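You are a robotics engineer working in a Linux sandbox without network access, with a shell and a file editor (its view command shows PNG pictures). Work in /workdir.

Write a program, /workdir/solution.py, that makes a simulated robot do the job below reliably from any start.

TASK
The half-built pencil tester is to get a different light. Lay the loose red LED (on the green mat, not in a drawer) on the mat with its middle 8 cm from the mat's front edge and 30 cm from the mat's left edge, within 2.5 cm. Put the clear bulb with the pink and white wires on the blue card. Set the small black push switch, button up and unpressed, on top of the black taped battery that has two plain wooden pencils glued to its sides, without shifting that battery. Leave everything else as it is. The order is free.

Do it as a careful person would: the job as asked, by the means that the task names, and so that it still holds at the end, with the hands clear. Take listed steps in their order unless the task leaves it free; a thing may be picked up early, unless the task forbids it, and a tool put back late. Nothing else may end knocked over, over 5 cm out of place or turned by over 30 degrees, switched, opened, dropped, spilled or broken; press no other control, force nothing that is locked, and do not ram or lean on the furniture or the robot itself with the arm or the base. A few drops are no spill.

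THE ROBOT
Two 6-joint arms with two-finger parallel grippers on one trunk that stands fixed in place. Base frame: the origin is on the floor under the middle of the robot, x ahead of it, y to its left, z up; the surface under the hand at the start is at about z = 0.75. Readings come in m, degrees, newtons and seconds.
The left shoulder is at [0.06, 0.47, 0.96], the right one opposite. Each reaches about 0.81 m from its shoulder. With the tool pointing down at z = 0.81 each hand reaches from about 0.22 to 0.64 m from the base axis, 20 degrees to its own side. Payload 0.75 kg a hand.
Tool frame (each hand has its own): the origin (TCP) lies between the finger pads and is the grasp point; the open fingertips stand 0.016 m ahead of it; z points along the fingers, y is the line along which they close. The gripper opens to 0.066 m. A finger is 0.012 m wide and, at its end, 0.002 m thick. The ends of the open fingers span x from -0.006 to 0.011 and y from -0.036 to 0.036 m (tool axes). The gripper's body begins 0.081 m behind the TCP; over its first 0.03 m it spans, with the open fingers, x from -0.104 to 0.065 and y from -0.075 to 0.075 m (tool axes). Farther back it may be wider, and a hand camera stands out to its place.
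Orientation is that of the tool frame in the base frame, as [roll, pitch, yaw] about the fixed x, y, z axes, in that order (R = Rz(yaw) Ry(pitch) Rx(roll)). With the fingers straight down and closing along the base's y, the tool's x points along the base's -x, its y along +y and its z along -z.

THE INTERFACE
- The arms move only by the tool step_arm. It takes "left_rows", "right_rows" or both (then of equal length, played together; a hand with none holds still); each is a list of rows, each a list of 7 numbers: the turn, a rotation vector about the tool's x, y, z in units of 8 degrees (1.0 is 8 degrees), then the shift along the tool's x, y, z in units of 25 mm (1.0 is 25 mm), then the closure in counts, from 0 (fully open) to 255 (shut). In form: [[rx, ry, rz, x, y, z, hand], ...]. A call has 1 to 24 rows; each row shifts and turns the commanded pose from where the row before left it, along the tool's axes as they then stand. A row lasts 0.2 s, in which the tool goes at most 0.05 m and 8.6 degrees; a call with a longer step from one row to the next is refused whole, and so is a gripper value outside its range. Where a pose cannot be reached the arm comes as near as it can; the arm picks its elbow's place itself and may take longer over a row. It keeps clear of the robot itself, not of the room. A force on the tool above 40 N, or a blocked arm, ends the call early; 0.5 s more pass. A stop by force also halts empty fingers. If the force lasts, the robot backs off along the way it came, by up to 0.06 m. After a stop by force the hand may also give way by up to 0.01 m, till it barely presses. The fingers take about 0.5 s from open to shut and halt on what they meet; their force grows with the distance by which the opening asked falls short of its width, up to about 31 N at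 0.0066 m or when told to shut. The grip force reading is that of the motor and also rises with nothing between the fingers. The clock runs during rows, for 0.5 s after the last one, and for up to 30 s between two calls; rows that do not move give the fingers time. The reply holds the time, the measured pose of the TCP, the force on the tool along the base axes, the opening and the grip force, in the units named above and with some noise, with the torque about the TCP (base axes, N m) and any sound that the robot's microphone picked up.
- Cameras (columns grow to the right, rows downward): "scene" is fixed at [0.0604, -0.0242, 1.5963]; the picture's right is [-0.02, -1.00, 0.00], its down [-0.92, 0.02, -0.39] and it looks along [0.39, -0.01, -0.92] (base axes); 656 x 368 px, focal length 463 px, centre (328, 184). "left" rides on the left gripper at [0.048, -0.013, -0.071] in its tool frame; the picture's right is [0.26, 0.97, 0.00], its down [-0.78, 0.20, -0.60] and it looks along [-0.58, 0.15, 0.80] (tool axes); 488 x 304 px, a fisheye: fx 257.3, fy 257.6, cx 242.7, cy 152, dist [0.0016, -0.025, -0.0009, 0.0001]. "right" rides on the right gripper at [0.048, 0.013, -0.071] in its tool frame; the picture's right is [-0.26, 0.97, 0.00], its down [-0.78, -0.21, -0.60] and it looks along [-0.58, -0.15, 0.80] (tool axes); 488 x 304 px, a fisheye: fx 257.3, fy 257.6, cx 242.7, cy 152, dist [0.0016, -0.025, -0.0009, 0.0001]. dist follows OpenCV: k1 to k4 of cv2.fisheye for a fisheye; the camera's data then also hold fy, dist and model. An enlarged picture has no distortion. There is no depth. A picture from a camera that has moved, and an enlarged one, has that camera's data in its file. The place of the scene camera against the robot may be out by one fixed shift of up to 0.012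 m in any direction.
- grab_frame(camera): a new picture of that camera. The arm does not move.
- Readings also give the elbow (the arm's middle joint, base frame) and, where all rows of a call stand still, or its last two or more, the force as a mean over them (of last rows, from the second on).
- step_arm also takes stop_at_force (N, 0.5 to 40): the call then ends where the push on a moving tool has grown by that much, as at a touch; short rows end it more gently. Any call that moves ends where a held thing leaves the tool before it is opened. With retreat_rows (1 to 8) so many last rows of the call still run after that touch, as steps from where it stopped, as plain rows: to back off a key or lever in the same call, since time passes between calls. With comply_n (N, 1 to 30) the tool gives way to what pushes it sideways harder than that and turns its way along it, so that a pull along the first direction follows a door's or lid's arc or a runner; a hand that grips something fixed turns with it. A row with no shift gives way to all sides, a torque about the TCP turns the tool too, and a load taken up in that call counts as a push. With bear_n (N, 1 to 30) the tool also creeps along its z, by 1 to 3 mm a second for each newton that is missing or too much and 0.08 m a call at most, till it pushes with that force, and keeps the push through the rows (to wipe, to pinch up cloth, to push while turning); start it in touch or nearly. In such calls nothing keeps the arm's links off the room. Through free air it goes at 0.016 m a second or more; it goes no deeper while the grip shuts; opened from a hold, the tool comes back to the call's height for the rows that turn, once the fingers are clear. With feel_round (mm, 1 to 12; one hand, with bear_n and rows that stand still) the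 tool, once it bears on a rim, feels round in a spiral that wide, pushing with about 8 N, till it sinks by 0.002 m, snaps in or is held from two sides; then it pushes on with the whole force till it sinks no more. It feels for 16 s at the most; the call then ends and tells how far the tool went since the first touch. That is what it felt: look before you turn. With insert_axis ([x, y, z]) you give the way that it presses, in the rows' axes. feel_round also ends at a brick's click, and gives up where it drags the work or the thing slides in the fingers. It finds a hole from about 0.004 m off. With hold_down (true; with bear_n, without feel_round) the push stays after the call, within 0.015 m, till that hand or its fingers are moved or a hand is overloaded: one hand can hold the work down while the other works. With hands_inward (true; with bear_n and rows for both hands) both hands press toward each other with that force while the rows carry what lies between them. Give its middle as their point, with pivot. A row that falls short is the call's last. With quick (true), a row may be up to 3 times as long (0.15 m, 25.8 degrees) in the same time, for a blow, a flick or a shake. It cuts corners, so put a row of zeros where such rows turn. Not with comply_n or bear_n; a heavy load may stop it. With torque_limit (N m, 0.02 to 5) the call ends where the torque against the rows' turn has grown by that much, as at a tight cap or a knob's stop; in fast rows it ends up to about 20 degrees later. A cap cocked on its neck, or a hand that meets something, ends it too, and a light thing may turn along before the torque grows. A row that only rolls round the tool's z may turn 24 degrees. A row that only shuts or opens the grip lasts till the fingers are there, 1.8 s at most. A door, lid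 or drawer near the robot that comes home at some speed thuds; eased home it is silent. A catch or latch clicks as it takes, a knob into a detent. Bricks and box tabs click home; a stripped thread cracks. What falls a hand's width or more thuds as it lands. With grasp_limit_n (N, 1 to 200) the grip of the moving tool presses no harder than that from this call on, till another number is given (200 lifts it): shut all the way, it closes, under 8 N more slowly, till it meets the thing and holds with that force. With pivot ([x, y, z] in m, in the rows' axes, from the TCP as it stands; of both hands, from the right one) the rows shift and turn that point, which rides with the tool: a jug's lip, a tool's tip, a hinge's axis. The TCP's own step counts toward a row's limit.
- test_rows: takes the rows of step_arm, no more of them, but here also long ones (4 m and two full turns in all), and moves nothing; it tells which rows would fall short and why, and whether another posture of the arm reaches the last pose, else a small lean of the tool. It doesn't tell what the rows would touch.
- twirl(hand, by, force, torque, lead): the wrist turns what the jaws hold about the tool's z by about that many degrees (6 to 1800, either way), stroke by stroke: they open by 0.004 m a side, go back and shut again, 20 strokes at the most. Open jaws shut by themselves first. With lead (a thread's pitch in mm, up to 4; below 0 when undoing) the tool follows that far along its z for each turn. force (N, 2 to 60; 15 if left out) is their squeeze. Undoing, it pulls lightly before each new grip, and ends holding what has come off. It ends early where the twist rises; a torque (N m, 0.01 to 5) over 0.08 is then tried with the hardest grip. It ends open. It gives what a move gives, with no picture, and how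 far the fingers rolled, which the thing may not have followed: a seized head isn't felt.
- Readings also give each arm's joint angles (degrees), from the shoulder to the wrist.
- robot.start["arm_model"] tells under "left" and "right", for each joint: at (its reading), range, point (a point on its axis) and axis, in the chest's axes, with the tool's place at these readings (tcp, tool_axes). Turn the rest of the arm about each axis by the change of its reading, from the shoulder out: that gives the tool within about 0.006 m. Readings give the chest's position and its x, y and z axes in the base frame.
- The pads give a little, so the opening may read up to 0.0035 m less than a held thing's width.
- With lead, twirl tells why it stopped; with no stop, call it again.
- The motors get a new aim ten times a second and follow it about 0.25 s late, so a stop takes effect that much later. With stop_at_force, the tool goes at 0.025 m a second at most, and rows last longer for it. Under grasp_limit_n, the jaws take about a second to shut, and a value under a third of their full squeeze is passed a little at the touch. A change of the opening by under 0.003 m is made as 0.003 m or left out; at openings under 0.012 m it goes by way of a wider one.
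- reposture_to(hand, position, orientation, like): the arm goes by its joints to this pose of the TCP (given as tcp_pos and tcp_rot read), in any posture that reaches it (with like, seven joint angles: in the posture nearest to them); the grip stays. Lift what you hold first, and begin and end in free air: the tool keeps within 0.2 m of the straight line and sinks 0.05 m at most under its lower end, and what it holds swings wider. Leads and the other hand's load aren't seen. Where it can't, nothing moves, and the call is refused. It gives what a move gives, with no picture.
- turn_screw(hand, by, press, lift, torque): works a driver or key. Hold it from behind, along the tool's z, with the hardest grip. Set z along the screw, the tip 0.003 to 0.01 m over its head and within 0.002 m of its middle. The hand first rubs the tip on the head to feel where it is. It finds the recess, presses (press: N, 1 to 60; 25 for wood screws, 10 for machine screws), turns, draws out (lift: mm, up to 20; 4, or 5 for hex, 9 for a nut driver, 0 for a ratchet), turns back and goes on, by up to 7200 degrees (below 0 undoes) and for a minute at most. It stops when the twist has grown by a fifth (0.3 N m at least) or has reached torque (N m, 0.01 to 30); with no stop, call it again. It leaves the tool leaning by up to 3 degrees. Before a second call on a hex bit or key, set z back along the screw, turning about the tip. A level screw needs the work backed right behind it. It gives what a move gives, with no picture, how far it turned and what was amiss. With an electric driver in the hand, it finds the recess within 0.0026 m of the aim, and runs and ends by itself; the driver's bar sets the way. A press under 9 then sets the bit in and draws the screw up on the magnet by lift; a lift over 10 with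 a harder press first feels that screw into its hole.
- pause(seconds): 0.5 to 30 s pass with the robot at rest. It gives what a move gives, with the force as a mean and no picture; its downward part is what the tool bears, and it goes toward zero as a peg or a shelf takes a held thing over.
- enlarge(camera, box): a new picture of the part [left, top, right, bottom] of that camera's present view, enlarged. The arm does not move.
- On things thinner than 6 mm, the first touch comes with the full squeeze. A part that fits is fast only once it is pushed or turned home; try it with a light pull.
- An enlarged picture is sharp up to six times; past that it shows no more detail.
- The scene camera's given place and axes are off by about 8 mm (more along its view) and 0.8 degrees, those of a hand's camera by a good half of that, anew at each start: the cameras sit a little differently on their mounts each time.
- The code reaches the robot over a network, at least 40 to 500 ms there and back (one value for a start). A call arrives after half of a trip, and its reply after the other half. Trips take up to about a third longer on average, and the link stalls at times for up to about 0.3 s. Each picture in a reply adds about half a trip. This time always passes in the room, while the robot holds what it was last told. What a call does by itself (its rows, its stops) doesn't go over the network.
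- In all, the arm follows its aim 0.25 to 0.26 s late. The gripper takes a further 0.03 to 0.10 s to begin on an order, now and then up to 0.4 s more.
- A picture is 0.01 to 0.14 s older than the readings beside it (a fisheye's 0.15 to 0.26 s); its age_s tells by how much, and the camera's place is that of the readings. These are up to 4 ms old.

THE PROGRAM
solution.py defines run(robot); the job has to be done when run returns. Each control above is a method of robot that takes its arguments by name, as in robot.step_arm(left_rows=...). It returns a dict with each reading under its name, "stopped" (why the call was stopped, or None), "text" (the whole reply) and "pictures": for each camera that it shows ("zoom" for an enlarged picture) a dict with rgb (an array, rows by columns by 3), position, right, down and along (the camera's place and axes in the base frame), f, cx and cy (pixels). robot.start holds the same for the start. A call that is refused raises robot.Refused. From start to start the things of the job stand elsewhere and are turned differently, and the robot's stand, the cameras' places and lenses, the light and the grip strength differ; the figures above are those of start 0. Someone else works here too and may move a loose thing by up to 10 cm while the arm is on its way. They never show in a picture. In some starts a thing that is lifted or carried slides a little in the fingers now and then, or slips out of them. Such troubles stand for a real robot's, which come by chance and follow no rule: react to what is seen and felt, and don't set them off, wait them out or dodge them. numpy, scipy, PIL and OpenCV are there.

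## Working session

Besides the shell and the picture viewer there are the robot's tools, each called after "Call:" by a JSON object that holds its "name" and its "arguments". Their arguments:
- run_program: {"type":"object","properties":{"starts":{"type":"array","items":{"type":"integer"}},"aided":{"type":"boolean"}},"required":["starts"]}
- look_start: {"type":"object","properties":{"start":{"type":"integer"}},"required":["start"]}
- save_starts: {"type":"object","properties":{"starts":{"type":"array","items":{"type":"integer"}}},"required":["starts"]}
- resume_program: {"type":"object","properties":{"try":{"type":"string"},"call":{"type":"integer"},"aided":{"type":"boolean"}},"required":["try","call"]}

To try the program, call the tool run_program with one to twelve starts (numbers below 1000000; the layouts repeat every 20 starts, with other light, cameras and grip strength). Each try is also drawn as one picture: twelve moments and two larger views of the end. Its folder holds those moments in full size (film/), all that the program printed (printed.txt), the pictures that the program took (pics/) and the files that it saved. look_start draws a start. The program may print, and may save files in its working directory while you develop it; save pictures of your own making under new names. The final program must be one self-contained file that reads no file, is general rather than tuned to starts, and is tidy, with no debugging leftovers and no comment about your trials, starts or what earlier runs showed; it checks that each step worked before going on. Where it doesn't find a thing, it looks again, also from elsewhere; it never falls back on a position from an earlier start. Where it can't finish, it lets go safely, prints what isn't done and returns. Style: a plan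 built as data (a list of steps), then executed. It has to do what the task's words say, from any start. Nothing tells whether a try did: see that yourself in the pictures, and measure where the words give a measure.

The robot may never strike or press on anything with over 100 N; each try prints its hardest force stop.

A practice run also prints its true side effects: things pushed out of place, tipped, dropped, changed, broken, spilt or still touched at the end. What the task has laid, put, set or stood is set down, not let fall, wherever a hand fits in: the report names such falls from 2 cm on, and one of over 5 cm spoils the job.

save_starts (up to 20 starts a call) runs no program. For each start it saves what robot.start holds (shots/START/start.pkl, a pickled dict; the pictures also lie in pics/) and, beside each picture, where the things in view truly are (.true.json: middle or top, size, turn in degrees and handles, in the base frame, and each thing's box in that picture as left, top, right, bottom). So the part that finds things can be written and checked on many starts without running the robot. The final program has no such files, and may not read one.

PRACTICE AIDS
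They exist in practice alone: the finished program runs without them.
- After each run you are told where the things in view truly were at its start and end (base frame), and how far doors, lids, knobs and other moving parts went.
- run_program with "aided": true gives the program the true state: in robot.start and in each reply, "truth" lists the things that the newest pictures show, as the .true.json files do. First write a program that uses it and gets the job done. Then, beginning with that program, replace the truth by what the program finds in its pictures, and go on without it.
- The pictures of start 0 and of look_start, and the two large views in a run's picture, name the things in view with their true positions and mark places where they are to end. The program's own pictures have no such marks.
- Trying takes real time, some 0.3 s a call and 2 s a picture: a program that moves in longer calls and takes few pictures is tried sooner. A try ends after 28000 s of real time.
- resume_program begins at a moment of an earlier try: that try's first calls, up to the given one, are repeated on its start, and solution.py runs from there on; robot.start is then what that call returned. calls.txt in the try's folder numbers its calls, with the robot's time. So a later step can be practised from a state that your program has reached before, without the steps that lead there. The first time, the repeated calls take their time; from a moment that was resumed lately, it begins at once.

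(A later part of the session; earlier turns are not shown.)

```bash
cd /workdir; cat parts/a_head.py parts/b_view.py parts/c_arm.py
```

```text
"""Moves the LED, the wired bulb and the push switch of the pencil tester to their places.

All planning is done in the mat frame: its origin is the mat's front left corner, x runs to the
back, y to the left and z up. The grid printed on the mat tells where each camera truly is, so
the fingertips are steered by what the hand cameras see rather than by the motors' readings.
"""
from contextlib import suppress
from dataclasses import dataclass
from itertools import product

import cv2
import numpy as np
from scipy import ndimage
from scipy.spatial.transform import Rotation

MAT_DEPTH, MAT_WIDTH, MAT_THICKNESS = 0.45, 0.60, 0.003
GRID_ORIGIN = np.array([0.01, -0.01])   # where the bold lines start, mat frame
GRID_PITCH = 0.05
WORK_AREA = (-0.03, -0.62), (0.45, 0.05)
TABLE_Z = 0.753                         # first guess of the mat's top, base frame

TIP = np.array([0.0033, 0.0, 0.016])    # middle between the fingertips' edges, tool frame
TIP_HALF_WIDTH = 0.00485
FULL_OPENING = 0.066
FINGERS_DOWN = np.diag([-1.0, 1.0, -1.0])

GRIP_FORCE = 2                          # light, as a hard squeeze can shoot a round part away
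CARRY_CLEARANCE = 0.012
RELEASE_ROOM = 0.007                    # how much wider than a part the fingers open to let it go


class Trouble(Exception):
    """A step did not work out."""


class Stopped(Trouble):
    """An arm broke off a move."""


# ---------------------------------------------------------------- geometry

def pose(rotation=None, position=(0.0, 0.0, 0.0)):
    matrix = np.eye(4)
    if rotation is not None:
        matrix[:3, :3] = rotation
    matrix[:3, 3] = position
    return matrix


def turn(vector):
    return Rotation.from_rotvec(vector).as_matrix()


def turn_between(first, second):
    """Rotation vector, in the outer frame, that takes one pose's axes to another's."""
    return Rotation.from_matrix(second[:3, :3] @ first[:3, :3].T).as_rotvec()


def heading(vectors):
    return np.arctan2(vectors[..., 1], vectors[..., 0])


def placed(poses, points):
    """Points of a frame, in the outer frame, for one pose of it or many."""
    return points @ np.swapaxes(poses[..., :3, :3], -1, -2) + poses[..., None, :3, 3]


def wrap(angle, period=2 * np.pi):
    return (angle + period / 2) % period - period / 2


def unit(vectors):
    return vectors / np.maximum(np.linalg.norm(vectors, axis=-1, keepdims=True), 1e-12)


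def lattice(*axes):
    return np.stack(np.meshgrid(*axes, indexing="ij"), -1).reshape(-1, len(axes))


def lifted(matrix, height):
    return pose(position=(0, 0, height)) @ matrix


def hit_plane(camera, rays, height=0.0):
    """Where rays (camera axes) from a camera pose meet a level plane."""
    ways = rays @ camera[:3, :3].T
    return camera[:3, 3] + ways * (height - camera[2, 3]) / np.minimum(ways[..., 2:], -1e-3)


def on_mat(points, margin=0.0):
    x, y = points[..., 0], points[..., 1]
    return (x > margin) & (x < MAT_DEPTH - margin) & (y < -margin) & (y > margin - MAT_WIDTH)


# ---------------------------------------------------------------- cameras and the mat's grid

class View:
    """A picture with its lens; `given` is the camera's stated pose, `pose` the one believed."""

    def __init__(self, picture):
        self.rgb = picture["rgb"]
        self.focal = np.array([picture["f"], picture.get("fy", picture["f"])])
        self.centre = np.array([picture["cx"], picture["cy"]]) - 0.5
        self.fisheye = picture["dist"] if picture.get("model") == "fisheye" else None
        axes = np.column_stack([picture["right"], picture["down"], picture["along"]])
        self.given = pose(Rotation.from_matrix(axes).as_matrix(), picture["position"])
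        self.pose = self.given
        self.size = np.array(self.rgb.shape[1::-1])
        self.clear = np.full(self.rgb.shape[:2], 255, np.uint8)

    def _bend(self, angle):
        return angle * np.polyval([*self.fisheye[::-1], 1.0], angle ** 2)

    def pixels(self, points):
        local = (np.asarray(points, float) - self.pose[:3, 3]) @ self.pose[:3, :3]
        across, along = local[..., :2], local[..., 2:]
        if self.fisheye is None:
            return self.centre + self.focal * across / np.maximum(along, 1e-4)
        angle = np.arctan2(np.linalg.norm(across, axis=-1, keepdims=True), along)
        return self.centre + self.focal * unit(across) * self._bend(np.minimum(angle, 1.5))

    def rays(self, pixels):
        across = (np.asarray(pixels, float) - self.centre) / self.focal
        if self.fisheye is None:
            return unit(np.concatenate([across, np.ones_like(across[..., :1])], -1))
        angles = np.linspace(0, 1.5, 600)
        radius = np.linalg.norm(across, axis=-1, keepdims=True)
        angle = np.interp(radius, self._bend(angles), angles)
        return np.concatenate([unit(across) * np.sin(angle), np.cos(angle)], -1)


def is_green(rgb):
    red, green, blue = np.moveaxis(rgb.astype(np.float32), -1, 0)
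    return (green > 1.45 * red) & (green > blue) & (green > 35)


def line_rays(view):
    """Rays to points on the bold yellow lines, and to one pixel along and across from each."""
    rgb = view.rgb.astype(np.float32)
    light = cv2.GaussianBlur(rgb.max(2), (0, 0), 4) + 10
    yellow = (np.minimum(rgb[..., 0], rgb[..., 1]) - rgb[..., 2]) / light
    du, dv, duu, duv, dvv = (ndimage.gaussian_filter(yellow, 1.3, order=order)
                             for order in ((0, 1), (1, 0), (0, 2), (1, 1), (2, 0)))
    mean, spread = (duu + dvv) / 2, np.hypot((duu - dvv) / 2, duv)
    ridge = spread - mean
    angle = 0.5 * np.arctan2(2 * duv, duu - dvv)
    along = np.stack([np.cos(angle), np.sin(angle)], -1)
    across = np.stack([-along[..., 1], along[..., 0]], -1)
    offset = (du * across[..., 0] + dv * across[..., 1]) / np.maximum(ridge, 1e-6)
    found = ((ridge > 0.04) & (np.abs(mean + spread) < 0.25 * ridge) & (np.abs(offset) < 0.55)
             & is_green(cv2.medianBlur(view.rgb, 15)))
    found[:3] = found[-3:] = found[:, :3] = found[:, -3:] = False
    points = np.argwhere(found)[:, ::-1] + across[found] * offset[found][:, None]
    return view.rays(np.stack([points, points + along[found], points + across[found]]))


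def _sort_lines(camera, rays):
    """Per line point: its place, the axis that its line fixes, a pixel's size, and if usable."""
    point, along, across = hit_plane(camera, rays)
    run = np.abs(along - point)
    axis, each = (run[:, 0] > run[:, 1]).astype(int), np.arange(len(point))
    pixel = np.abs(across - point)[each, axis] + 1e-6
    usable = (run[each, axis] < 0.35 * run[each, 1 - axis]) & (pixel < 0.003)
    return point, axis, pixel, usable & (rays[0] @ camera[2, :3] < -0.25)


def search_grid(camera, rays, tilt, rise):
    """The camera pose, within a tilt and a rise of a guess, in which the lines fall into step."""
    rays = rays[:, ::max(1, rays.shape[1] // 400)]
    _, axis, pixel, usable = _sort_lines(camera, rays)
    usable &= pixel < 0.0016
    turns = turn(lattice(*[np.linspace(-tilt, tilt, 13)] * 3))
    ways = np.einsum("kij,nj->kni", turns, rays[0, usable] @ camera[:3, :3].T)
    slopes = ways[..., :2] / -np.minimum(ways[..., 2:], -1e-3)
    best, best_score = camera, 0.0
    for height in camera[2, 3] + np.linspace(-rise, rise, 11):
        places = camera[:2, 3] - GRID_ORIGIN + slopes * height
        waves = np.stack([np.exp(2j * np.pi / GRID_PITCH * places[:, axis[usable] == k, k]).sum(1)
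                          for k in (0, 1)], 1)
        scores = np.abs(waves).sum(1)
        k = scores.argmax()
        if scores[k] > best_score:
            place = camera[:2, 3] - np.angle(waves[k]) * GRID_PITCH / (2 * np.pi)
            best, best_score = pose(turns[k] @ camera[:3, :3], [*place, height]), scores[k]
    return best


def fit_grid(camera, rays):
    """Refines a camera pose on the grid lines; None where they do not pin it down."""
    if rays.shape[1] < 200:
        return None
    each = np.arange(rays.shape[1])
    for reach in (0.008, 0.005, 0.003, 0.0015, 0, 0, 0):
        point, axis, pixel, usable = _sort_lines(camera, rays)
        miss = wrap((point[:, :2] - GRID_ORIGIN)[each, axis], GRID_PITCH) / pixel
        arm = point - camera[:3, 3]
        by_shift = np.zeros_like(point)
        by_shift[each, axis] = 1
        by_shift[:, 2] = -arm[each, axis] / np.minimum(arm[:, 2], -1e-3)
        slope = np.hstack([by_shift, np.cross(arm, by_shift)]) / pixel[:, None]
        weight = usable / (1 + (miss / np.maximum(reach / pixel, 0.8)) ** 2) ** 2
        normal = slope.T @ (slope * weight[:, None]) + np.diag([2500.0] * 3 + [100.0] * 3)
        step = -np.linalg.solve(normal, slope.T @ (weight * miss))
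        camera = pose(turn(step[3:]) @ camera[:3, :3], camera[:3, 3] + step[:3])
    agree = usable & (np.abs(miss) < 1)
    doubt = np.sqrt(np.diag(np.linalg.inv(normal))[:3]).max()
    share = min(agree[axis == k].sum() / max(40, usable[axis == k].sum()) for k in (0, 1))
    return camera if share > 0.45 and doubt < 0.0008 else None


def anchor_on_edges(view, camera):
    """Shifts a pose that fits the grid by whole squares till the mat's outline fits as well."""
    rgb = cv2.medianBlur(view.rgb, 5)[::3, ::3].astype(np.float32)
    pixels = np.stack(np.meshgrid(*(np.arange(0, n, 3) for n in view.size)), -1)
    points = hit_plane(camera, view.rays(pixels))[..., :2]
    green = points[is_green(rgb)]
    wood = points[(rgb[..., 0] > 1.1 * rgb[..., 1]) & (rgb[..., 1] > 1.1 * rgb[..., 2])
                  & (rgb[..., 0] > 50)]
    shifts = GRID_PITCH * lattice(*[np.arange(-6, 7)] * 2)
    scores = [on_mat(green + shift).sum() - on_mat(wood + shift).sum()
              - 100 * np.linalg.norm(shift) for shift in shifts]
    return pose(position=[*shifts[np.argmax(scores)], 0]) @ camera


class SceneCamera:
    """The fixed camera. It finds the mat and takes sharp pictures of it."""

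    def __init__(self, robot):
        self.robot = robot
        self.whole = View(robot.grab_frame(camera="scene")["pictures"]["scene"])
        green = ndimage.binary_opening(is_green(cv2.medianBlur(self.whole.rgb, 5)), np.ones((5, 5)))
        labels, count = ndimage.label(green)
        if count == 0:
            raise Trouble("the mat is not in view")
        mat = np.argwhere(labels == np.bincount(labels[green]).argmax())[:, ::-1]
        rays = np.concatenate([line_rays(tile) for tile in self._tiles(mat)], 1)
        point, along, _ = hit_plane(self.whole.given, rays, TABLE_Z)
        yaw = np.angle(np.exp(4j * heading(along - point)).sum()) / 4
        middle = hit_plane(self.whole.given, self.whole.rays(mat.mean(0)), TABLE_Z)
        guess = (pose(position=[MAT_DEPTH / 2, -MAT_WIDTH / 2, 0]) @ pose(turn([0, 0, -yaw]))
                 @ pose(position=-middle) @ self.whole.given)
        camera = fit_grid(search_grid(guess, rays, np.radians(2), 0.035), rays)
        if camera is None:
            raise Trouble("the mat's grid cannot be made out")
        self.whole.pose = camera = anchor_on_edges(self.whole, camera)
        level = turn([0, 0, turn_between(self.whole.given, camera)[2]])
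        shift = camera[:3, 3] - level @ self.whole.given[:3, 3]
        self.base = pose(level, [*shift[:2], -TABLE_Z])

    def _enlarge(self, corner, size):
        corner = np.clip(corner, 0, self.whole.size - size)
        box = [int(value) for value in (*corner, *(corner + size))]
        return View(self.robot.enlarge(camera="scene", box=box)["pictures"]["zoom"])

    def _tiles(self, pixels):
        """Enlarged pictures that between them hold all these pixels."""
        size = self.whole.size // 4
        pixels = pixels[((pixels >= 0) & (pixels < self.whole.size)).all(1)]
        low = pixels.min(0)
        cells = np.unique((pixels - low) // (size - 6), axis=0)
        return [self._enlarge(low + cell * (size - 6) - 3, size) for cell in cells]

    def survey(self):
        """Pictures of the work area, with the camera placed anew in case the mat has slid."""
        views = self._tiles(self.whole.pixels(lattice(*np.linspace(*WORK_AREA, 60).T, [0])))
        rays = np.concatenate([line_rays(view)[:, ::4] for view in views], 1)
        camera = fit_grid(self.whole.pose, rays)
        for view in [*views, self.whole]:
            view.pose = self.whole.pose if camera is None else camera
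        return views


# ---------------------------------------------------------------- arms

JOINTS = [0, 1, 3, 4, 5, 6]
WRIST_TO_TIP = 0.216
EASY_REACH = 0.565                      # from shoulder to wrist


class Chain:
    """Kinematics of one arm, from the base frame to the fingertips, as its motors read."""

    def __init__(self, start, side):
        model = start["arm_model"][side]
        self.home = np.radians(model["at"])[JOINTS]
        self.limits = np.radians(model["range"])[JOINTS]
        self.points = np.array(model["point"])[JOINTS] + start["chest position"]
        axes = unit(np.array(model["axis"])[JOINTS])
        self.axes, self.crosses = axes, np.cross(np.eye(3), axes[:, None])
        tool = Rotation.from_matrix(np.transpose(model["tool_axes"])).as_matrix()
        self.tip = pose(tool, start[side + "_tcp_pos"]) @ pose(position=TIP)

    def _frames(self, joints):
        frames = [np.eye(4)]
        for cross, point, angle in zip(self.crosses, self.points, joints - self.home):
            rotation = np.eye(3) + np.sin(angle) * cross + (1 - np.cos(angle)) * cross @ cross
            frames.append(frames[-1] @ pose(rotation, point - rotation @ point))
        return np.array(frames)

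    def forward(self, joints):
        return self._frames(joints)[-1] @ self.tip

    def inverse(self, goal, joints):
        """The joint angles near the given ones that reach a pose, or None."""
        for _ in range(25):
            frames = self._frames(joints)
            tip = frames[-1] @ self.tip
            miss = np.r_[goal[:3, 3] - tip[:3, 3], turn_between(tip, goal)]
            if np.abs(miss).max() < 1e-6:
                return joints
            axes = np.einsum("nij,nj->ni", frames[:-1, :3, :3], self.axes)
            points = np.einsum("nij,nj->ni", frames[:-1, :3, :3], self.points) + frames[:-1, :3, 3]
            slope = np.hstack([np.cross(axes, tip[:3, 3] - points), axes])
            step = slope @ np.linalg.solve(slope.T @ slope + 1e-7 * np.eye(6), miss)
            joints = joints + step * min(1.0, 0.5 / np.abs(step).max())
        return None

    def friction(self, joints):
        """How far each joint's command must lead it to move it down, and up, its range."""
        frames = self._frames(joints)
        elbow, wrist = ((frames[k] @ [*self.points[k], 1])[:2] for k in (2, 4))
        reach = np.linalg.norm(wrist - self.points[1, :2]) - 0.51
        lever = np.linalg.norm(wrist - elbow) - 0.28
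        return np.radians([[-0.16, -2.75 - 4.4 * reach, -0.75, -0.16, -0.24, -0.18],
                           [0.14, -0.3 - 1.16 * reach, 0.05 - 2.5 * lever, 0.2, 0.22, 0.17]])

    def wrist(self, goals):
        """From the shoulder to the wrist, for one pose or many."""
< truncated lines 329-342 >
...sign(self.axes[5, 2])
        joints = self.inverse(goal, joints)
        if joints is None:
            return None
        joints[5] = wrap(joints[5])
        play = np.minimum(joints - self.limits[:, 0], self.limits[:, 1] - joints)
        fine = (play > np.radians([5, 1.5, 16, 90, 6, 4])).all() and joints[4] > np.radians(12)
        return joints if fine else None


def finger_outline(opening):
    """Points round the outline of both fingertips (tip frame), each with a neighbour along it."""
    points = []
    for side in (-1, 1):
        back = np.array([-TIP_HALF_WIDTH, side * (opening / 2 - 0.00015), 0])
        front = back * [-1, 1, 1]
        outer = front + [0, side * 0.0015, 0]
        corners = [back + 0.012 * np.array([-0.354, side * 0.086, -1]), back, front, outer,
                   outer + 0.006 * np.array([0.221, side * 0.42, -1])]
        for first, second, count in zip(corners, corners[1:], (10, 12, 3, 8)):
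            for share in (np.arange(count) + 0.5) / count:
                points.append([first + (second - first) * s for s in (share, share + 0.01 * side)])
    return np.array(points) - [0, 0, 0.0007]


def finger_points(opening, length, margin=0.0):
    """Points that fill the end of each finger (tip frame), grown by a margin."""
    along, out, up = lattice(np.linspace(0, 1, 7), np.linspace(0, 1, 3), np.linspace(0, length, 9)).T
    x = (2 * along - 1) * (TIP_HALF_WIDTH + margin) + up * (0.575 * along - 0.354)
    y = opening / 2 - margin + out * (0.0015 + 2 * margin + 0.42 * up)
    return np.array([np.column_stack([x, side * y, -up]) for side in (-1, 1)])


class Hand:
    """One arm with its gripper and camera. Poses are those of the fingertips in the mat frame."""

    def __init__(self, robot, side):
        self.robot, self.side = robot, side
        self.chain = Chain(robot.start, side)
        self.learnt = np.zeros((2, 6))      # corrections to the joints' friction
        self.grip, self.parked = 0.0, False
        self._read(robot.start)
        self.command = self.reading
        self.mount = np.linalg.inv(self.reading) @ View(robot.start["pictures"][side]).given
        self.set_base(np.eye(4))

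    def set_base(self, base):
        self.level, self.tilt, self.shift = base[:3, :3], base[:3, :3], base[:3, 3]

    def _true(self, reading):
        return pose(self.tilt @ reading[:3, :3], self.level @ reading[:3, 3] + self.shift)

    def _as_read(self, true):
        reading = true.copy()
        reading[..., :3, :3] = self.tilt.T @ true[..., :3, :3]
        reading[..., :3, 3] = (true[..., :3, 3] - self.shift) @ self.level
        return reading

    def _read(self, reply):
        axes = Rotation.from_euler("xyz", reply[self.side + "_tcp_rot"], degrees=True).as_matrix()
        self.reading = pose(axes, reply[self.side + "_tcp_pos"]) @ pose(position=TIP)
        rounded = np.radians(reply[self.side + "_joint angles"])[JOINTS]
        exact = self.chain.inverse(self.reading, rounded)
        self.joints = rounded if exact is None else exact
        self.opening = reply[self.side + "_opening"]

    @property
    def pose(self):
        return self._true(self.reading)

    def strain(self, goals):
        """How hard poses are to reach: 0 for easy, 1 for barely, infinite for not at all."""
        readings = self._as_read(goals)
        reach = np.linalg.norm(self.chain.wrist(readings), axis=-1)
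        roll = np.degrees(np.abs(self.chain.roll(readings)))
        strain = np.maximum((reach - 0.545) / 0.058, (roll - 130) / 28).clip(0)
        return np.where((strain < 1) & (reach > 0.25), 2 * strain ** 2 + 4 * strain ** 6, np.inf)

    def _eased(self, goal):
        """A pose as the motors read it, leant a little if that draws in an outstretched arm."""
        reading = self._as_read(goal)
        wrist = self.chain.wrist(reading)
        angle = np.clip((np.linalg.norm(wrist) - EASY_REACH) / WRIST_TO_TIP, 0, np.radians(6))
        lean = turn(angle * unit(np.cross(reading[:3, 2], wrist)))
        return pose(lean @ reading[:3, :3], reading[:3, 3])

    def sweep(self, start, end):
        """Poses from one to another of the same lean, along which the wrist goes straight."""
        readings = self._as_read(np.array([start, end]))
        wrists = self.chain.wrist(readings)
        angle = np.diff(self.chain.roll(readings))[0] + wrap(np.diff(heading(wrists))[0])
        rest = turn_between(pose(turn([0, 0, angle])) @ start, end)
        first, last = (each[:3, 3] - WRIST_TO_TIP * each[:3, 2] for each in (start, end))
        length = np.linalg.norm(end[:3, 3] - start[:3, 3]) + 0.1 * abs(angle)
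        poses = []
        for share in np.linspace(0, 1, int(length / 0.01) + 2):
            axes = turn(rest * share) @ turn([0, 0, angle * share]) @ start[:3, :3]
            poses.append(pose(axes, first + (last - first) * share + WRIST_TO_TIP * axes[:, 2]))
        return np.array(poses)

    # -- moving

    def _order(self, control, **arguments):
        try:
            reply = control(**arguments)
        except self.robot.Refused as refusal:
            raise Trouble(f"the {self.side} arm refused a move: {refusal}") from None
        self._read(reply)
        if reply["stopped"]:
            self.command = self.reading
            raise Stopped(f"the {self.side} arm was stopped: {reply['stopped']}")

    def _play(self, commands, **options):
        """Sends the arm through commanded poses, one row for each or more where they are far."""
        rows, to_tool, at = [], pose(position=-TIP), self.command
        for command in commands:
            step = np.linalg.inv(at @ to_tool) @ command @ to_tool
            vector = Rotation.from_matrix(step[:3, :3]).as_rotvec()
            parts = int(max(np.linalg.norm(step[:3, 3]) / 0.048,
                            np.linalg.norm(vector) / np.radians(8.4))) + 1
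            for part in range(parts):
                shift = turn(-vector * part / parts) @ step[:3, 3] / parts
                rows.append([*np.degrees(vector) / parts / 8, *shift / 0.025, self.grip])
            at = command
        for first in range(0, len(rows), 24):
            chunk = np.array(rows[first:first + 24]).tolist()
            self._order(self.robot.step_arm, **{self.side + "_rows": chunk}, **options)
        self.command = at

    def move(self, *goals, learn=True):
        """Goes straight through poses; each joint's command leads it by its friction."""
        before, joints, at = self.joints, self.joints, self.reading
        aim = self.chain.inverse(self.command, joints)
        aim = joints if aim is None else aim
        commands, ways = [], np.zeros(6, int)
        for goal in map(self._eased, goals):
            if self.chain.posture(goal) is None:
                raise Trouble(f"the {self.side} arm cannot reach there")
            vector, shift = turn_between(at, goal), goal[:3, 3] - at[:3, 3]
            count = int(max(np.linalg.norm(shift) / 0.012, np.linalg.norm(vector) / 0.11)) + 1
            for share in np.arange(1, count + 1) / count:
                between = pose(turn(vector * share) @ at[:3, :3], at[:3, 3] + shift * share)
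                wanted = self.chain.inverse(between, joints)
                if wanted is None:
                    raise Trouble(f"the {self.side} arm cannot get there")
                lead = self.chain.friction(wanted) + self.learnt
                moves = np.abs(wanted - joints) > np.radians([0.03, 0.03, 0.05, 0.1, 0.08, 0.2])
                ways = np.where(moves, np.sign(wanted - joints), ways).astype(int)
                aim = np.where(moves, wanted + np.where(ways > 0, lead[1], lead[0]), aim)
                joints = np.where(moves, wanted, joints)
                commands.append(self.chain.forward(aim))
            at = goal
        self._play(commands + commands[-1:] * 4)
        for joint in np.flatnonzero(learn & (np.abs(joints - before) > np.radians(0.3))):
            self.learnt[int(ways[joint] > 0), joint] += 0.5 * (joints[joint] - self.joints[joint])
        self.learnt = np.clip(self.learnt, -np.radians(0.8), np.radians(0.8))

    def land(self, goal, within):
        """Sinks onto a pose from a centimetre above it, and does so again where it lands wide, as
        much shorter steps are lost in friction. It hardly presses, lest it drag the mat along.
        Gives what is left over."""
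        aim, before = goal, np.inf
        for attempts_left in reversed(range(5)):
            self.move(aim, learn=False)
            self.look()
            miss = self.pose[:3, 3] - goal[:3, 3]
            wide, high = np.linalg.norm(miss[:2]) > within, 0.0013 < miss[2] < before - 0.0003
            if not (attempts_left and (wide or high)):
                return miss
            if wide:
                self.move(lifted(self.pose, 0.01))
            aim = pose(position=-0.7 * miss * [wide, wide, high or miss[2] < 0]) @ aim
            aim[2, 3] = max(aim[2, 3], goal[2, 3] - 0.003)
            before = np.inf if wide else miss[2]

    def swing(self, reading):
        """Goes by its joints to a pose (base frame) high above the table."""
        joints = self.chain.posture(reading)
        if joints is None:
            raise Trouble(f"the {self.side} arm cannot reach there")
        tool = reading @ pose(position=-TIP)
        angles = Rotation.from_matrix(tool[:3, :3]).as_euler("xyz", degrees=True)
        self.parked = False
        self._order(self.robot.reposture_to, hand=self.side, position=tool[:3, 3].tolist(),
                    orientation=angles.tolist(), like=np.degrees(np.insert(joints, 2, 0)).tolist())
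        self.command = reading

    def hover(self, goal):
        """Swings to well above a pose, drawn in as far as the reach demands."""
        reading = self._as_read(lifted(goal, 0.12 - goal[2, 3]))
        wrist = self.chain.wrist(reading)
        reading[:2, 3] -= unit(wrist[:2]) * max(0, np.linalg.norm(wrist) - EASY_REACH)
        self.swing(reading)

    def park(self):
        """Goes out to its own side, out of the scene camera's way."""
        if not self.parked:
            self.swing(pose(FINGERS_DOWN, [0.27, 0.56 if self.side == "left" else -0.52, 0.96]))
            self.parked = True

    def go_to_height(self, height):
        """Rises or sinks where it is; as best it can, should that be out of easy reach."""
        try:
            self.move(lifted(self.pose, height - self.pose[2, 3]), learn=False)
        except Trouble:
            self._play([lifted(self.command, height - self.pose[2, 3])] * 2)

    def withdraw(self, floor):
        """Lowers onto the floor what it may still hold, lets go, rises and parks."""
        if self.grip == 255:
            self.grasp()
            if self.opening > 0.001 and self.pose[2, 3] > floor + 0.004:
                self.go_to_height(floor + 0.002)
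            self.set_opening(self.opening + RELEASE_ROOM)
        if self.pose[2, 3] < 0.06:
            self.go_to_height(0.08)
        self.hover(self.pose)
        self.park()

    def grasp(self):
        """Shuts gently and waits for the fingers to come to rest."""
        for _ in range(4):
            before = self.opening
            self.set_opening(0, grasp_limit_n=GRIP_FORCE)
            if abs(self.opening - before) < 0.0003:
                return

    def holds(self, width):
        return self.grip == 255 and width - 0.0037 < self.opening < width + 0.003

    def set_opening(self, opening, **options):
        self.grip = float(np.clip(255 * (1 - opening / FULL_OPENING), 0, 255))
        self._play([self.command] * 2, **options)

    # -- seeing

    def _grab(self):
        return View(self.robot.grab_frame(camera=self.side)["pictures"][self.side])

    def _enlarge(self, whole, points):
        pixels = whole.pixels(points)
        low = np.clip(pixels.min(0), 0, whole.size - 20)
        high = np.clip(pixels.max(0), low + 20, whole.size)
        reply = self.robot.enlarge(camera=self.side, box=[int(value) for value in (*low, *high)])
        view = View(reply["pictures"]["zoom"])
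        view.pose = whole.pose @ np.linalg.inv(whole.given) @ view.given
        return view

    def calibrate(self):
        """Finds how the camera sits on the gripper from the outline of the fingertips."""
        self.set_opening(0.044)
        whole = self._grab()
        whole.pose = self.mount
        view = self._enlarge(whole, lattice([-0.024, 0.02], [-0.042, 0.042], [0]))
        outline, light = finger_outline(self.opening), np.log(view.rgb[..., 1] + np.float32(8))
        shift = np.zeros(3)
        for step, count, blur in ((0.0012, 9, 3.5), (0.0004, 4, 1.6), (0.00012, 4, 0.9)):
            span = np.arange(-count, count + 1) * step
            shifts = shift + lattice(span, span, span * 2.5) @ self.mount[:3, :3].T
            pixels = view.pixels(outline - shifts[:, None, None])
            outward = unit(pixels[:, :, 1] - pixels[:, :, 0])[..., ::-1] * [1, -1] * blur
            smooth = cv2.GaussianBlur(light, (0, 0), blur)
            outside, inside = (ndimage.map_coordinates(
                smooth, (pixels[:, :, 0] + side * outward).T[::-1], order=1, mode="nearest")
                for side in (1, -1))
            contrast = np.clip(outside - inside, -0.5, 0.6)
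            best = contrast.mean(0).argmax()
            shift = shifts[best]
        if np.mean(contrast[:, best] > 0.12) < 0.75:
            raise Trouble(f"the {self.side} camera does not make out its fingertips")
        self.mount = pose(position=shift) @ self.mount

    def look(self, first=False):
        """Takes a picture and learns from the grid in it where the hand truly is."""
        view = self._grab()
        guess, rays = self.pose @ self.mount, line_rays(view)
        camera = None if first else fit_grid(guess, rays)
        if camera is None and rays.shape[1]:
            camera = fit_grid(search_grid(guess, rays, np.radians(9), 0.02), rays)
        if camera is None:
            raise Trouble(f"the {self.side} camera does not make out the mat's grid")
        view.pose = anchor_on_edges(view, camera) if first else camera
        true = view.pose @ np.linalg.inv(self.mount)
        self.tilt = true[:3, :3] @ self.reading[:3, :3].T
        self.shift = true[:3, 3] - self.level @ self.reading[:3, 3]
        return self._hide_fingers(view)

    def close_up(self, whole, place, radius):
        """An enlarged picture of what lies round a place that `whole` has just shown."""
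        corners = place + lattice([-radius, radius], [-radius, radius], [0])
        return self._hide_fingers(self._enlarge(whole, corners))

    def _hide_fingers(self, view):
        for finger in finger_points(self.opening + 0.0015, 0.06, 0.0005):
            finger[:, 1] -= np.sign(finger[:, 1]) * 0.08 * finger[:, 2]
            pixels = view.pixels(placed(self.pose, finger)).clip(-9000, 9000).astype(np.int32)
            cv2.fillConvexPoly(view.clear, cv2.convexHull(pixels), 0)
        return view
```

```bash
cd /workdir; cat parts/d_map.py parts/e_plan.py; sed -n 55,75p parts/c_arm.py
```

```text
# ---------------------------------------------------------------- finding the things

def band(outlines, near, far, heights, pitch=0.8):
    """Points at a height, or several, between two distances outside outlines, all in mm."""
    found = []
    for outline in map(np.float32, outlines):
        low, high = (outline.min(0) - abs(far)) // pitch, (outline.max(0) + abs(far)) // pitch
        points = lattice(*map(np.arange, low, high + 2)).astype(float) * pitch
        found += [(x, y) for x, y in points
                  if near <= -cv2.pointPolygonTest(outline, (x, y), True) <= far]
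    return np.array([(x, y, z) for x, y in found for z in np.atleast_1d(heights)]) / 1000


def stroke(*points):
    return [*points, *points[-2:0:-1]]


def box(back, front, half_width, middle=0.0):
    return [(back, middle - half_width), (front, middle - half_width),
            (front, middle + half_width), (back, middle + half_width)]


@dataclass(eq=False)
class Shape:
    """What a thing looks like. Each clue names a kind of surface, the points (in the thing's own
    frame) where it shows, and points round them where it does not."""
    name: str
    clues: list
    grain: float = 0.0012       # cell size of the first, coarse search
    sides: tuple = (1,)         # -1 stands for lying on its other side
    reversible: bool = False    # it looks the same turned end for end
    enough: float = 0.47        # least score of a sighting

    def __post_init__(self):
        points = np.vstack([inside for _, inside, _ in self.clues]) * [1, 1, 0]
        self.middle = (points.min(0) + points.max(0)) / 2
        self.radius = np.linalg.norm(points, axis=1).max()
        self.span = np.linalg.norm(points - self.middle, axis=1).max()


INSIDE = -99
HEAD = [stroke((-1.8, 0), (1.8, 0))]
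LED_LEGS = [stroke((-7, 0), (-29, 0))]
PINK_WIRE = [(-12.5, -6.5), (-15.5, -8.4), (-20, -8.8), (-33, -8.8), (-40, -9.7), (-46, -12.7),
             (-51, -17.5), (-54.3, -24), (-56.3, -31), (-58, -45), (-57.7, -53)]
WHITE_WIRE = [(-4.5, 0.9), (-10, 0), (-16.7, -4.8), (-26, -9), (-30.5, -12), (-34, -16.5),
              (-36, -23), (-38.8, -39.5), (-37.5, -48)]
PINK_START, WHITE_START = [stroke(*PINK_WIRE[:4])], [stroke(*WHITE_WIRE[:4])]
SWITCH_BODY = [[(9, 3), (5.6, 6.25), (-5.6, 6.25), (-9, 3), (-9, -3), (-5.6, -6.25), (5.6, -6.25),
                (9, -3)]]
SWITCH_TABS = [box(12, 15.5, 2.6), box(-15.5, -12, 2.6)]
PENCIL = [(-98, -3.6), (50, -3.6), (63, -1), (63, 1), (50, 3.6), (-98, 3.6)]
PENCIL_AXES = (-17.3, 17.3)
PENCILS = [[(x, y + axis) for x, y in PENCIL] for axis in PENCIL_AXES]
BATTERY_BODY = [box(-24, 29, 13.3)]
CARD_OUTLINE = [box(-55, 55, 30)]
BATTERY_TOP, CARD_TOP = 0.018, 0.0008

LED = Shape("red LED", [
    ("red", band(HEAD, 1.2, 2.2, 2.6, 0.5), band(HEAD, 3.4, 5, 2.6)),
    ("solid", band(HEAD, 1.4, 2.4, 2.6, 0.5), band(HEAD, 3.4, 5, 2.6)),
    ("solid", band(LED_LEGS, 0.7, 1.7, 2, 0.6), band(LED_LEGS, 2.8, 4.2, 2))], enough=0.6)
BULB = Shape("wired bulb", [
    ("solid", band(HEAD, 0, 2.4, 2.6, 0.5), band(HEAD, 3.4, 5, 2.6)),
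    ("pink", band(PINK_START, 0, 0.5, 1, 0.5), band(PINK_START, 1.8, 3, 1)),
    ("grey", band(WHITE_START, 0, 0.45, 1.3, 0.5), band(WHITE_START, 1.6, 2.6, 1.3))],
    sides=(1, -1), enough=0.43)
SWITCH = Shape("push switch", [
    ("solid", band(SWITCH_BODY, -1.6, 0, (0.5, 5.3)), band(SWITCH_BODY, 1.5, 4, 2.7)),
    ("dark", band(SWITCH_BODY, INSIDE, -1, 5.3, 1.5), band(SWITCH_BODY, 3, 6, 2.7, 1.5)),
    ("solid", band(SWITCH_TABS, INSIDE, 0, 2.5, 0.7), band(SWITCH_TABS, 1, 2.6, 2.5))],
    reversible=True)
SWITCH_ON_TOP = Shape("push switch", [
    ("silver", band([tab], INSIDE, 0, 2.5, 0.7), around) for tab in SWITCH_TABS
    for around in (band(SWITCH_BODY, INSIDE, -1, 5.3), band([tab], 1, 2.6, 2.5))],
    reversible=True, enough=0.42)
PENCIL_CLUE = ("wood", band(PENCILS, -1.6, 0, 9, 1.5), band(PENCILS, 1, 3.5, 9, 1.5))
BATTERY = Shape("battery", [
    PENCIL_CLUE,
    ("wood", band([box(-98, -93, 3, y) for y in PENCIL_AXES], INSIDE, 0, 9),
     band([box(-104, -99, 3, y) for y in PENCIL_AXES], INSIDE, 0, 9)),
    ("grey", band(BATTERY_BODY, INSIDE, -2, 16, 2),
     band([box(-70, -40, 8), box(40, 60, 8)], INSIDE, 0, 9, 2))], grain=0.0025)
BATTERY_FROM_NEAR = Shape("battery", [
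    PENCIL_CLUE,
    ("grey", band([box(-22, 10, 11)], INSIDE, 0, 17, 2),
     band([box(-22, 10, 5, y) for y in (-36, 36)], INSIDE, 0, 9, 2))], enough=0.44)
CARD = Shape("blue card", [
    ("card", band(CARD_OUTLINE, -3, -0.5, 0, 1), band(CARD_OUTLINE, 0.5, 3, 0, 1))],
    grain=0.003, reversible=True, enough=0.55)


def ramp(values, low, high):
    return np.clip((values - low) / (high - low), 0, 1)


def surfaces(rgb):
    """How much each pixel looks like each kind of surface, from 0 to 1."""
    red, green, blue = np.moveaxis(rgb.astype(np.float32), -1, 0)
    total = red + green + blue + 30
    mat = is_green(rgb)
    light = total / (np.median(total[mat]) if mat.any() else 280)
    purple = (red + blue - 2 * green) / total
    covered = ramp(purple, -0.32, -0.1)
    card = covered * ramp(np.minimum(0.55 * (blue - red), blue - green) / total, 0.04, 0.08)
    solid, reddish = covered - card, ramp(purple, 0.04, 0.16)
    pink = ramp(np.minimum(purple, (red - green) / total), 0, 0.055)
    wood = solid * (1 - reddish) * ramp((red - blue) / total, 0.03, 0.08)
    grey = solid * (1 - np.maximum(pink, wood))
    return {"solid": solid, "card": card, "red": reddish, "pink": pink, "wood": wood,
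            "grey": grey, "dark": solid * ramp(light, 1.4, 0.9),
            "silver": grey * ramp(light, 0.9, 2.6)}


@dataclass
class Sighting:
    pose: np.ndarray    # of the thing's own frame, whose origin is on what it lies on
    side: int = 1
    score: float = 1.0

    @property
    def place(self):
        return self.pose[:3, 3]

    def carry(self, points):
        """Takes points from the thing's own frame to the mat frame."""
        return (points * [1, self.side, 1]) @ self.pose[:3, :3].T + self.place

    def agrees_with(self, other):
        return (np.linalg.norm(self.place - other.place) < 0.012
                and np.linalg.norm(turn_between(self.pose, other.pose)) < np.radians(20))


def best_of(sightings):
    return max(filter(None, sightings), key=lambda found: found.score, default=None)


def lying(x, y, yaw, level=0.0):
    return pose(turn([0, 0, yaw]), [x, y, level])


class Map:
    """Pictures from one camera position, laid flat on a level plane; rows run along x."""

    def __init__(self, views, low, high, cell, level=0.0):
        self.low, self.cell, self.level = np.array(low), cell, level
        self.views, self.eye = views, views[0].pose[:3, 3]
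        axes = [np.arange(a, b, cell) for a, b in zip(low, high)]
        self.points = np.stack(np.meshgrid(*axes, [level], indexing="ij"), -1)[:, :, 0]
        self.rgb = np.zeros(self.points.shape, np.uint8)
        self.seen = np.zeros(self.points.shape[:2], np.float32)
        for view in views:
            pixels = view.pixels(self.points).astype(np.float32)
            clear = cv2.remap(view.clear, pixels, None, cv2.INTER_LINEAR) == 255
            self.rgb[clear] = cv2.remap(view.rgb, pixels, None, cv2.INTER_LINEAR)[clear]
            self.seen[clear] = 1
        self.kinds = {kind: image * self.seen for kind, image in surfaces(self.rgb).items()}
        self.kinds["solid"] -= self.kinds["wood"] * ~on_mat(self.points, 0.001)
        self.kinds["seen"], self.blurred = self.seen, {}

    @classmethod
    def around(cls, views, place, radius, cell):
        return cls(views, place[:2] - radius, place[:2] + radius, cell, place[2])

    def _flatten(self, points):
        """Where points above the plane show on it."""
        stretch = (self.eye[2] - self.level) / (self.eye[2] - points[..., 2:])
        return self.eye[:2] + (points[..., :2] - self.eye[:2]) * stretch

    def _image(self, kind, blur):
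        if (kind, blur) not in self.blurred:
            self.blurred[kind, blur] = cv2.GaussianBlur(self.kinds[kind], (0, 0), blur / self.cell)
        return self.blurred[kind, blur]

    def sample(self, kind, points, blur=0.0002):
        cells = (self._flatten(points) - self.low) / self.cell
        return ndimage.map_coordinates(self._image(kind, blur), np.moveaxis(cells, -1, 0), order=1)

    def _scores(self, shape, side, level, places, blur):
        """How well a shape fits at each (x, y, yaw). A hidden clue counts as a weak one."""
        turns = (turn(places[:, 2:] * [0, 0, 1]) * [1, side, 1]).transpose(0, 2, 1)
        shifts = places[:, None] * [1, 1, 0] + [0, 0, level]
        scores = 1.0
        for kind, *patches in shape.clues:
            seen, shown = (np.array([self.sample(what, points @ turns + shifts, blur).mean(1)
                                     for points in patches]) for what in ("seen", kind))
            inside, around = shown / np.maximum(seen, 0.01)
            trust = ramp(seen.min(0), 0.1, 0.5)
            scores = scores * np.maximum(trust * (inside - around) + (1 - trust) * 0.25, 0.002)
        return scores ** (1 / len(shape.clues))

    def refine(self, shape, guess):
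        """The best fit of a shape within a few millimetres of a guess."""
        best = np.array([*guess.place[:2], heading(guess.pose[:2, 0])])
        steps = lattice(*[np.arange(-2, 3)] * 3) * [1, 1, 1.5 / shape.radius]
        for step in shape.grain * np.array([0.8, 0.4, 0.4, 0.15]):
            places = best + steps * step
            scores = self._scores(shape, guess.side, guess.place[2], places, 0.8 * step)
            best = places[scores.argmax()]
        return Sighting(lying(*best, guess.place[2]), guess.side, scores.max())

    def _candidates(self, shape, allowed):
        """Where a shape fits best in a coarse search over all turns and allowed places."""
        skip = max(1, round(shape.grain / self.cell))
        grain, middle = skip * self.cell, self.points.mean((0, 1))
        half = int((shape.radius + 0.01) / grain)
        options = list(product(shape.sides, np.radians(np.arange(0, 360, 7.5))))
        best, choice = -np.inf, 0
        for index, (side, yaw) in enumerate(options):
            there, scores = Sighting(pose(turn([0, 0, yaw]), middle), side), 1.0
            for kind, *patches in shape.clues:
                kernel = np.zeros((2 * half + 1,) * 2, np.float32)
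                for sign, points in zip((1, -1), patches):
                    cells = np.rint((self._flatten(there.carry(points)) - middle[:2]) / grain)
                    cells = np.clip(cells.astype(int), -half, half) + half
                    np.add.at(kernel, tuple(cells.T), sign / len(points))
                image = np.ascontiguousarray(self._image(kind, 0.6 * grain)[::skip, ::skip])
                contrast = cv2.filter2D(image, -1, kernel, borderType=cv2.BORDER_CONSTANT)
                scores = scores * np.maximum(contrast, 0.02)
            best, choice = np.maximum(scores, best), np.where(scores > best, index, choice)
        peaks = np.argwhere((best == ndimage.maximum_filter(best, 5)) & allowed[::skip, ::skip])
        for cell in peaks[np.argsort(-best[tuple(peaks.T)])[:6]]:
            side, yaw = options[choice[tuple(cell)]]
            yield Sighting(lying(*self.low + cell * grain, yaw, self.level), side)

    def find(self, shape, known=None):
        """The best sighting of a shape on the mat or near where it last was; or None."""
        allowed = on_mat(self.points)
        if known is not None:
            again = self.refine(shape, Sighting(lifted(known.pose, self.level - known.place[2]),
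                                                known.side))
            if again.score > shape.enough + 0.1:
                return again
            allowed |= np.linalg.norm(self.points - known.place, axis=-1) < 0.12
        fits = (self.refine(shape, guess) for guess in self._candidates(shape, allowed))
        return best_of(fit for fit in fits if fit.score > shape.enough)


# ---------------------------------------------------------------- choosing how to move a part

@dataclass(eq=False)
class Part:
    """A thing that is carried, and how it is held."""
    shape: Shape
    width: float            # between the fingers
    waist: float            # height at which the pads meet it
    tips: float             # height of the fingertips over what it lies on
    body: np.ndarray        # points that it covers
    trail: np.ndarray       # the same with all that hangs on it


def covered_by(outlines, margin):
    return band(outlines, INSIDE, margin, 0, 1.5)


WIRES = [stroke(*PINK_WIRE), stroke(*WHITE_WIRE)]
LED_PART = Part(LED, 0.0052, 0.0026, 0.0, covered_by(HEAD + LED_LEGS, 4.5),
                covered_by(HEAD + LED_LEGS, 3))
BULB_PART = Part(BULB, 0.0052, 0.0026, 0.0, covered_by(HEAD, 4.5), covered_by(HEAD + WIRES, 2))
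SWITCH_PART = Part(SWITCH, 0.0125, 0.0042, 0.0018, covered_by(SWITCH_BODY + SWITCH_TABS, 4),
                   covered_by(SWITCH_BODY + SWITCH_TABS, 1))


class Relief:
    """How high things stand on the mat, as far as the pictures tell."""

    def __init__(self, charts, battery, part, found):
        self.low, self.cell = charts[0].low, charts[0].cell
        solid = False
        for chart in reversed(charts):
            solid = np.where(chart.seen, chart.kinds["solid"] > 0.6, solid)
        self.heights = np.zeros(solid.shape, np.float32)
        self.heights[ndimage.binary_opening(solid, np.ones((2, 2)))] = 0.003
        self.heights[ndimage.binary_opening(solid, np.ones((6, 6)))] = 0.008
        self._stamp(found.carry(part.body), 0)
        self._stamp(battery.carry(covered_by(PENCILS, 0)), 0.013)
        self._stamp(battery.carry(covered_by(BATTERY_BODY, 0)), BATTERY_TOP)

    def _cells(self, points):
        cells = np.rint((points[..., :2] - self.low) / self.cell).astype(int)
        return tuple(np.moveaxis(np.clip(cells, 0, np.array(self.heights.shape) - 1), -1, 0))

    def _stamp(self, points, height):
        mask = np.zeros(self.heights.shape, bool)
        mask[self._cells(points)] = True
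        self.heights[ndimage.binary_dilation(mask, np.ones((3, 3)))] = height

    def widened(self, spread):
        """A function that gives the greatest height within a distance of points."""
        heights = ndimage.maximum_filter(self.heights, 2 * int(spread / self.cell) + 1)
        return lambda points: heights[self._cells(points)]

    def crowding(self, poses, points):
        """A cost for each pose, by how deep the points (of its frame) would be in other things."""
        points = placed(poses, points)
        depth = (self.heights[self._cells(points)] - np.maximum(points[..., 2], 0) - 0.001).clip(0)
        return np.where(depth.max(-1) > 0.004, np.inf, 100 * depth.sum(-1) ** 0.7)


@dataclass
class Leg:
    """One pick and one set-down."""
    hand: Hand
    hold: np.ndarray        # the fingertips' pose in the part's frame, once it is held
    reach: np.ndarray       # the same as the fingers close; they turn a skewed part straight
    opening: float
    spot: np.ndarray        # where the part goes, in the frame of `onto`
    onto: Shape = None      # what it is set on, or None for the mat


def holds(part):
    """Ways to hold a part, as (the fingertips' pose in its frame, cost)."""
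    pad = finger_points(0, 0.008)[0] * [1, 0, 1]
    for flip, lean in product((0, np.pi), np.radians([0, 8, -8, 16, -16, 23, -23, -30])):
        axes = turn([0, 0, flip]) @ FINGERS_DOWN @ turn([0, lean, 0])
        height = part.tips + TIP_HALF_WIDTH * abs(np.sin(lean))
        points = placed(pose(axes, [0, 0, height]), pad)
        touching = points[np.abs(points[:, 2] - part.waist) < 0.0006, 0]
        yield pose(axes, [-(touching.min() + touching.max()) / 2, 0, height]), 5 * lean ** 2


def blindness(fingertips):
    """A cost for a pose from which the hand's camera would look out over the mat's edge."""
    ahead = placed(fingertips, lattice([-0.04, -0.08, -0.12], [0], [0]))
    return 3 * np.mean(~on_mat(ahead))


def resting_level(place, card):
    if not on_mat(place):
        return -MAT_THICKNESS
    on_card = (np.abs(np.linalg.solve(card.pose, [*place, 1])[:2]) < [0.055, 0.03]).all()
    return CARD_TOP if on_card else 0.0


def waysides(part, side, relief, card):
    """Free places on the mat where a part can be put down to be taken up anew."""
    places = lattice(np.arange(0.06, 0.33, 0.02), np.arange(-0.48, -0.11, 0.02), [0])
    places = [place for place in places[relief.widened(0.028)(places) == 0]
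              if np.linalg.norm(place - card.place) > 0.085]
    poses = np.array([lying(x, y, yaw) for x, y, _ in places
                      for yaw in np.radians(np.arange(0, 360, 15))]).reshape(-1, 4, 4)
    return poses[relief.crowding(poses, part.trail[::4] * [1, side, 1]) == 0]


def plan_leg(hands, step, found, support, relief, card, failed):
    """The best next leg for a part: straight to its place, or to where that gets easier.
    Holds like those of the failed legs are avoided."""
    part = step.part
    spots, liking = (np.array(each) for each in zip(*step.spots(found)))
    goals, stops = support.pose @ spots, waysides(part, found.side, relief, card)

    def way(poses):
        turned = wrap(heading(poses[:, :3, 0]) - heading(found.pose[:3, 0]))
        return 0.1 * np.abs(turned) + np.linalg.norm(poses[:, :3, 3] - found.place, axis=1)

    direct, first_legs, second_legs = [], [], []
    for hand, (hold, cost) in product(hands, holds(part)):
        fingers = finger_points(part.width + RELEASE_ROOM, 0.02, 0.001).reshape(-1, 3)
        finish = liking + hand.strain(goals @ hold)
        if step.onto is not BATTERY:
            finish += relief.crowding(goals @ hold, fingers)
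            finish += 0.03 * relief.crowding(goals, part.trail[::4] * [1, found.side, 1])
        pause = hand.strain(stops @ hold)
        second_legs.append(pause + cost + finish.min())
        cost += 0.4 * sum(leg.hand is hand and np.linalg.norm(turn_between(leg.hold, hold)) < 0.2
                          for leg in failed) ** 3
        for skew, room in product(np.radians([0, 12, -12, 24, -24]), (0.011, 0.007)):
            reach, opening = lying(0, 0, skew) @ hold, part.width + room + 0.012 * abs(skew)
            fingers = np.vstack([*finger_points(opening, 0.02, 0.001),
                                 *finger_points(opening - room / 2, 0.02)])
            there = found.pose @ reach
            pick = (cost + 4 * abs(skew) + 100 * (0.011 - room) + hand.strain(there)
                    + relief.crowding(there, fingers) + blindness(there))
            if np.isfinite(pick):
                costs = pick + finish + way(goals)
                direct.append((costs.min(), Leg(hand, hold, reach, opening,
                                                spots[costs.argmin()], step.onto)))
                first_legs.append((pick + pause, (hand, hold, reach, opening)))
    onward = np.min(second_legs, 0) + 2 * way(stops) + 1.5
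    options = direct + [((costs + onward).min(), Leg(*grip, stops[(costs + onward).argmin()]))
                        for costs, grip in first_legs if len(stops)]
    cost, leg = min(options, key=lambda option: option[0], default=(np.inf, None))
    if not np.isfinite(cost):
        raise Trouble(f"there is no clear way to move the {part.shape.name}")
    return leg


def plan_route(hand, part, side, hold, goal, relief):
    """Poses that take a held part to just above its goal: low, and round what is tall."""
    straight = hand.sweep(hand.pose, goal @ hold)
    bow = np.sin(np.linspace(0, np.pi, len(straight)))[:, None] * np.cross(
        straight[-1, :3, 3] - straight[0, :3, 3], [0, 0, 1])
    tall, wide = relief.widened(0.008), relief.widened(0.022)
    options = []
    for bend in np.linspace(-0.4, 0.4, 9):
        path = straight.copy()
        path[:, :3, 3] += bend * bow
        parts = path @ np.linalg.inv(hold)
        under = np.maximum(tall(placed(parts, part.trail * [1, side, 1])).max(1),
                           wide(path[:, :3, 3]))
        heights = ndimage.maximum_filter1d(under.clip(0.003), 3) + CARRY_CLEARANCE
        path[:, 2, 3] += heights - parts[:, 2, 3]
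        cost = (abs(bend) + 4 * np.mean(under > 0.01) + hand.strain(path).clip(0, 20).mean()
                + 10 * np.mean(~on_mat(path[:, :3, 3], 0.03)))
        options.append((cost, path))
    return min(options, key=lambda option: option[0])[1]


    def wrist(self, goals):
        """From the shoulder to the wrist, for one pose or many."""
        return goals[..., :3, 3] - WRIST_TO_TIP * goals[..., :3, 2] - self.points[1]

    def roll(self, goals):
        """About how far the hand is rolled from the middle of its range."""
        return wrap(heading(goals[..., :3, 1]) - heading(self.wrist(goals)) - np.pi / 2)

    def posture(self, goal):
        """The elbow-up posture for a pose if it leaves every joint some play, or None."""
        wrist = self.wrist(goal)
        swing = wrap(heading(wrist) - heading(self.points[4] - self.points[1]))
        joints = self.home.copy()
        joints[0] += swing * self.axes[0, 2]
        roll = wrap(heading(goal[:2, 1]) - heading(self.tip[:2, 1]) - swing)
        joints[5] += roll * np.sign(self.axes[5, 2])
        joints = self.inverse(goal, joints)
        if joints is None:
            return None
        joints[5] = wrap(joints[5])
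        play = np.minimum(joints - self.limits[:, 0], self.limits[:, 1] - joints)
```

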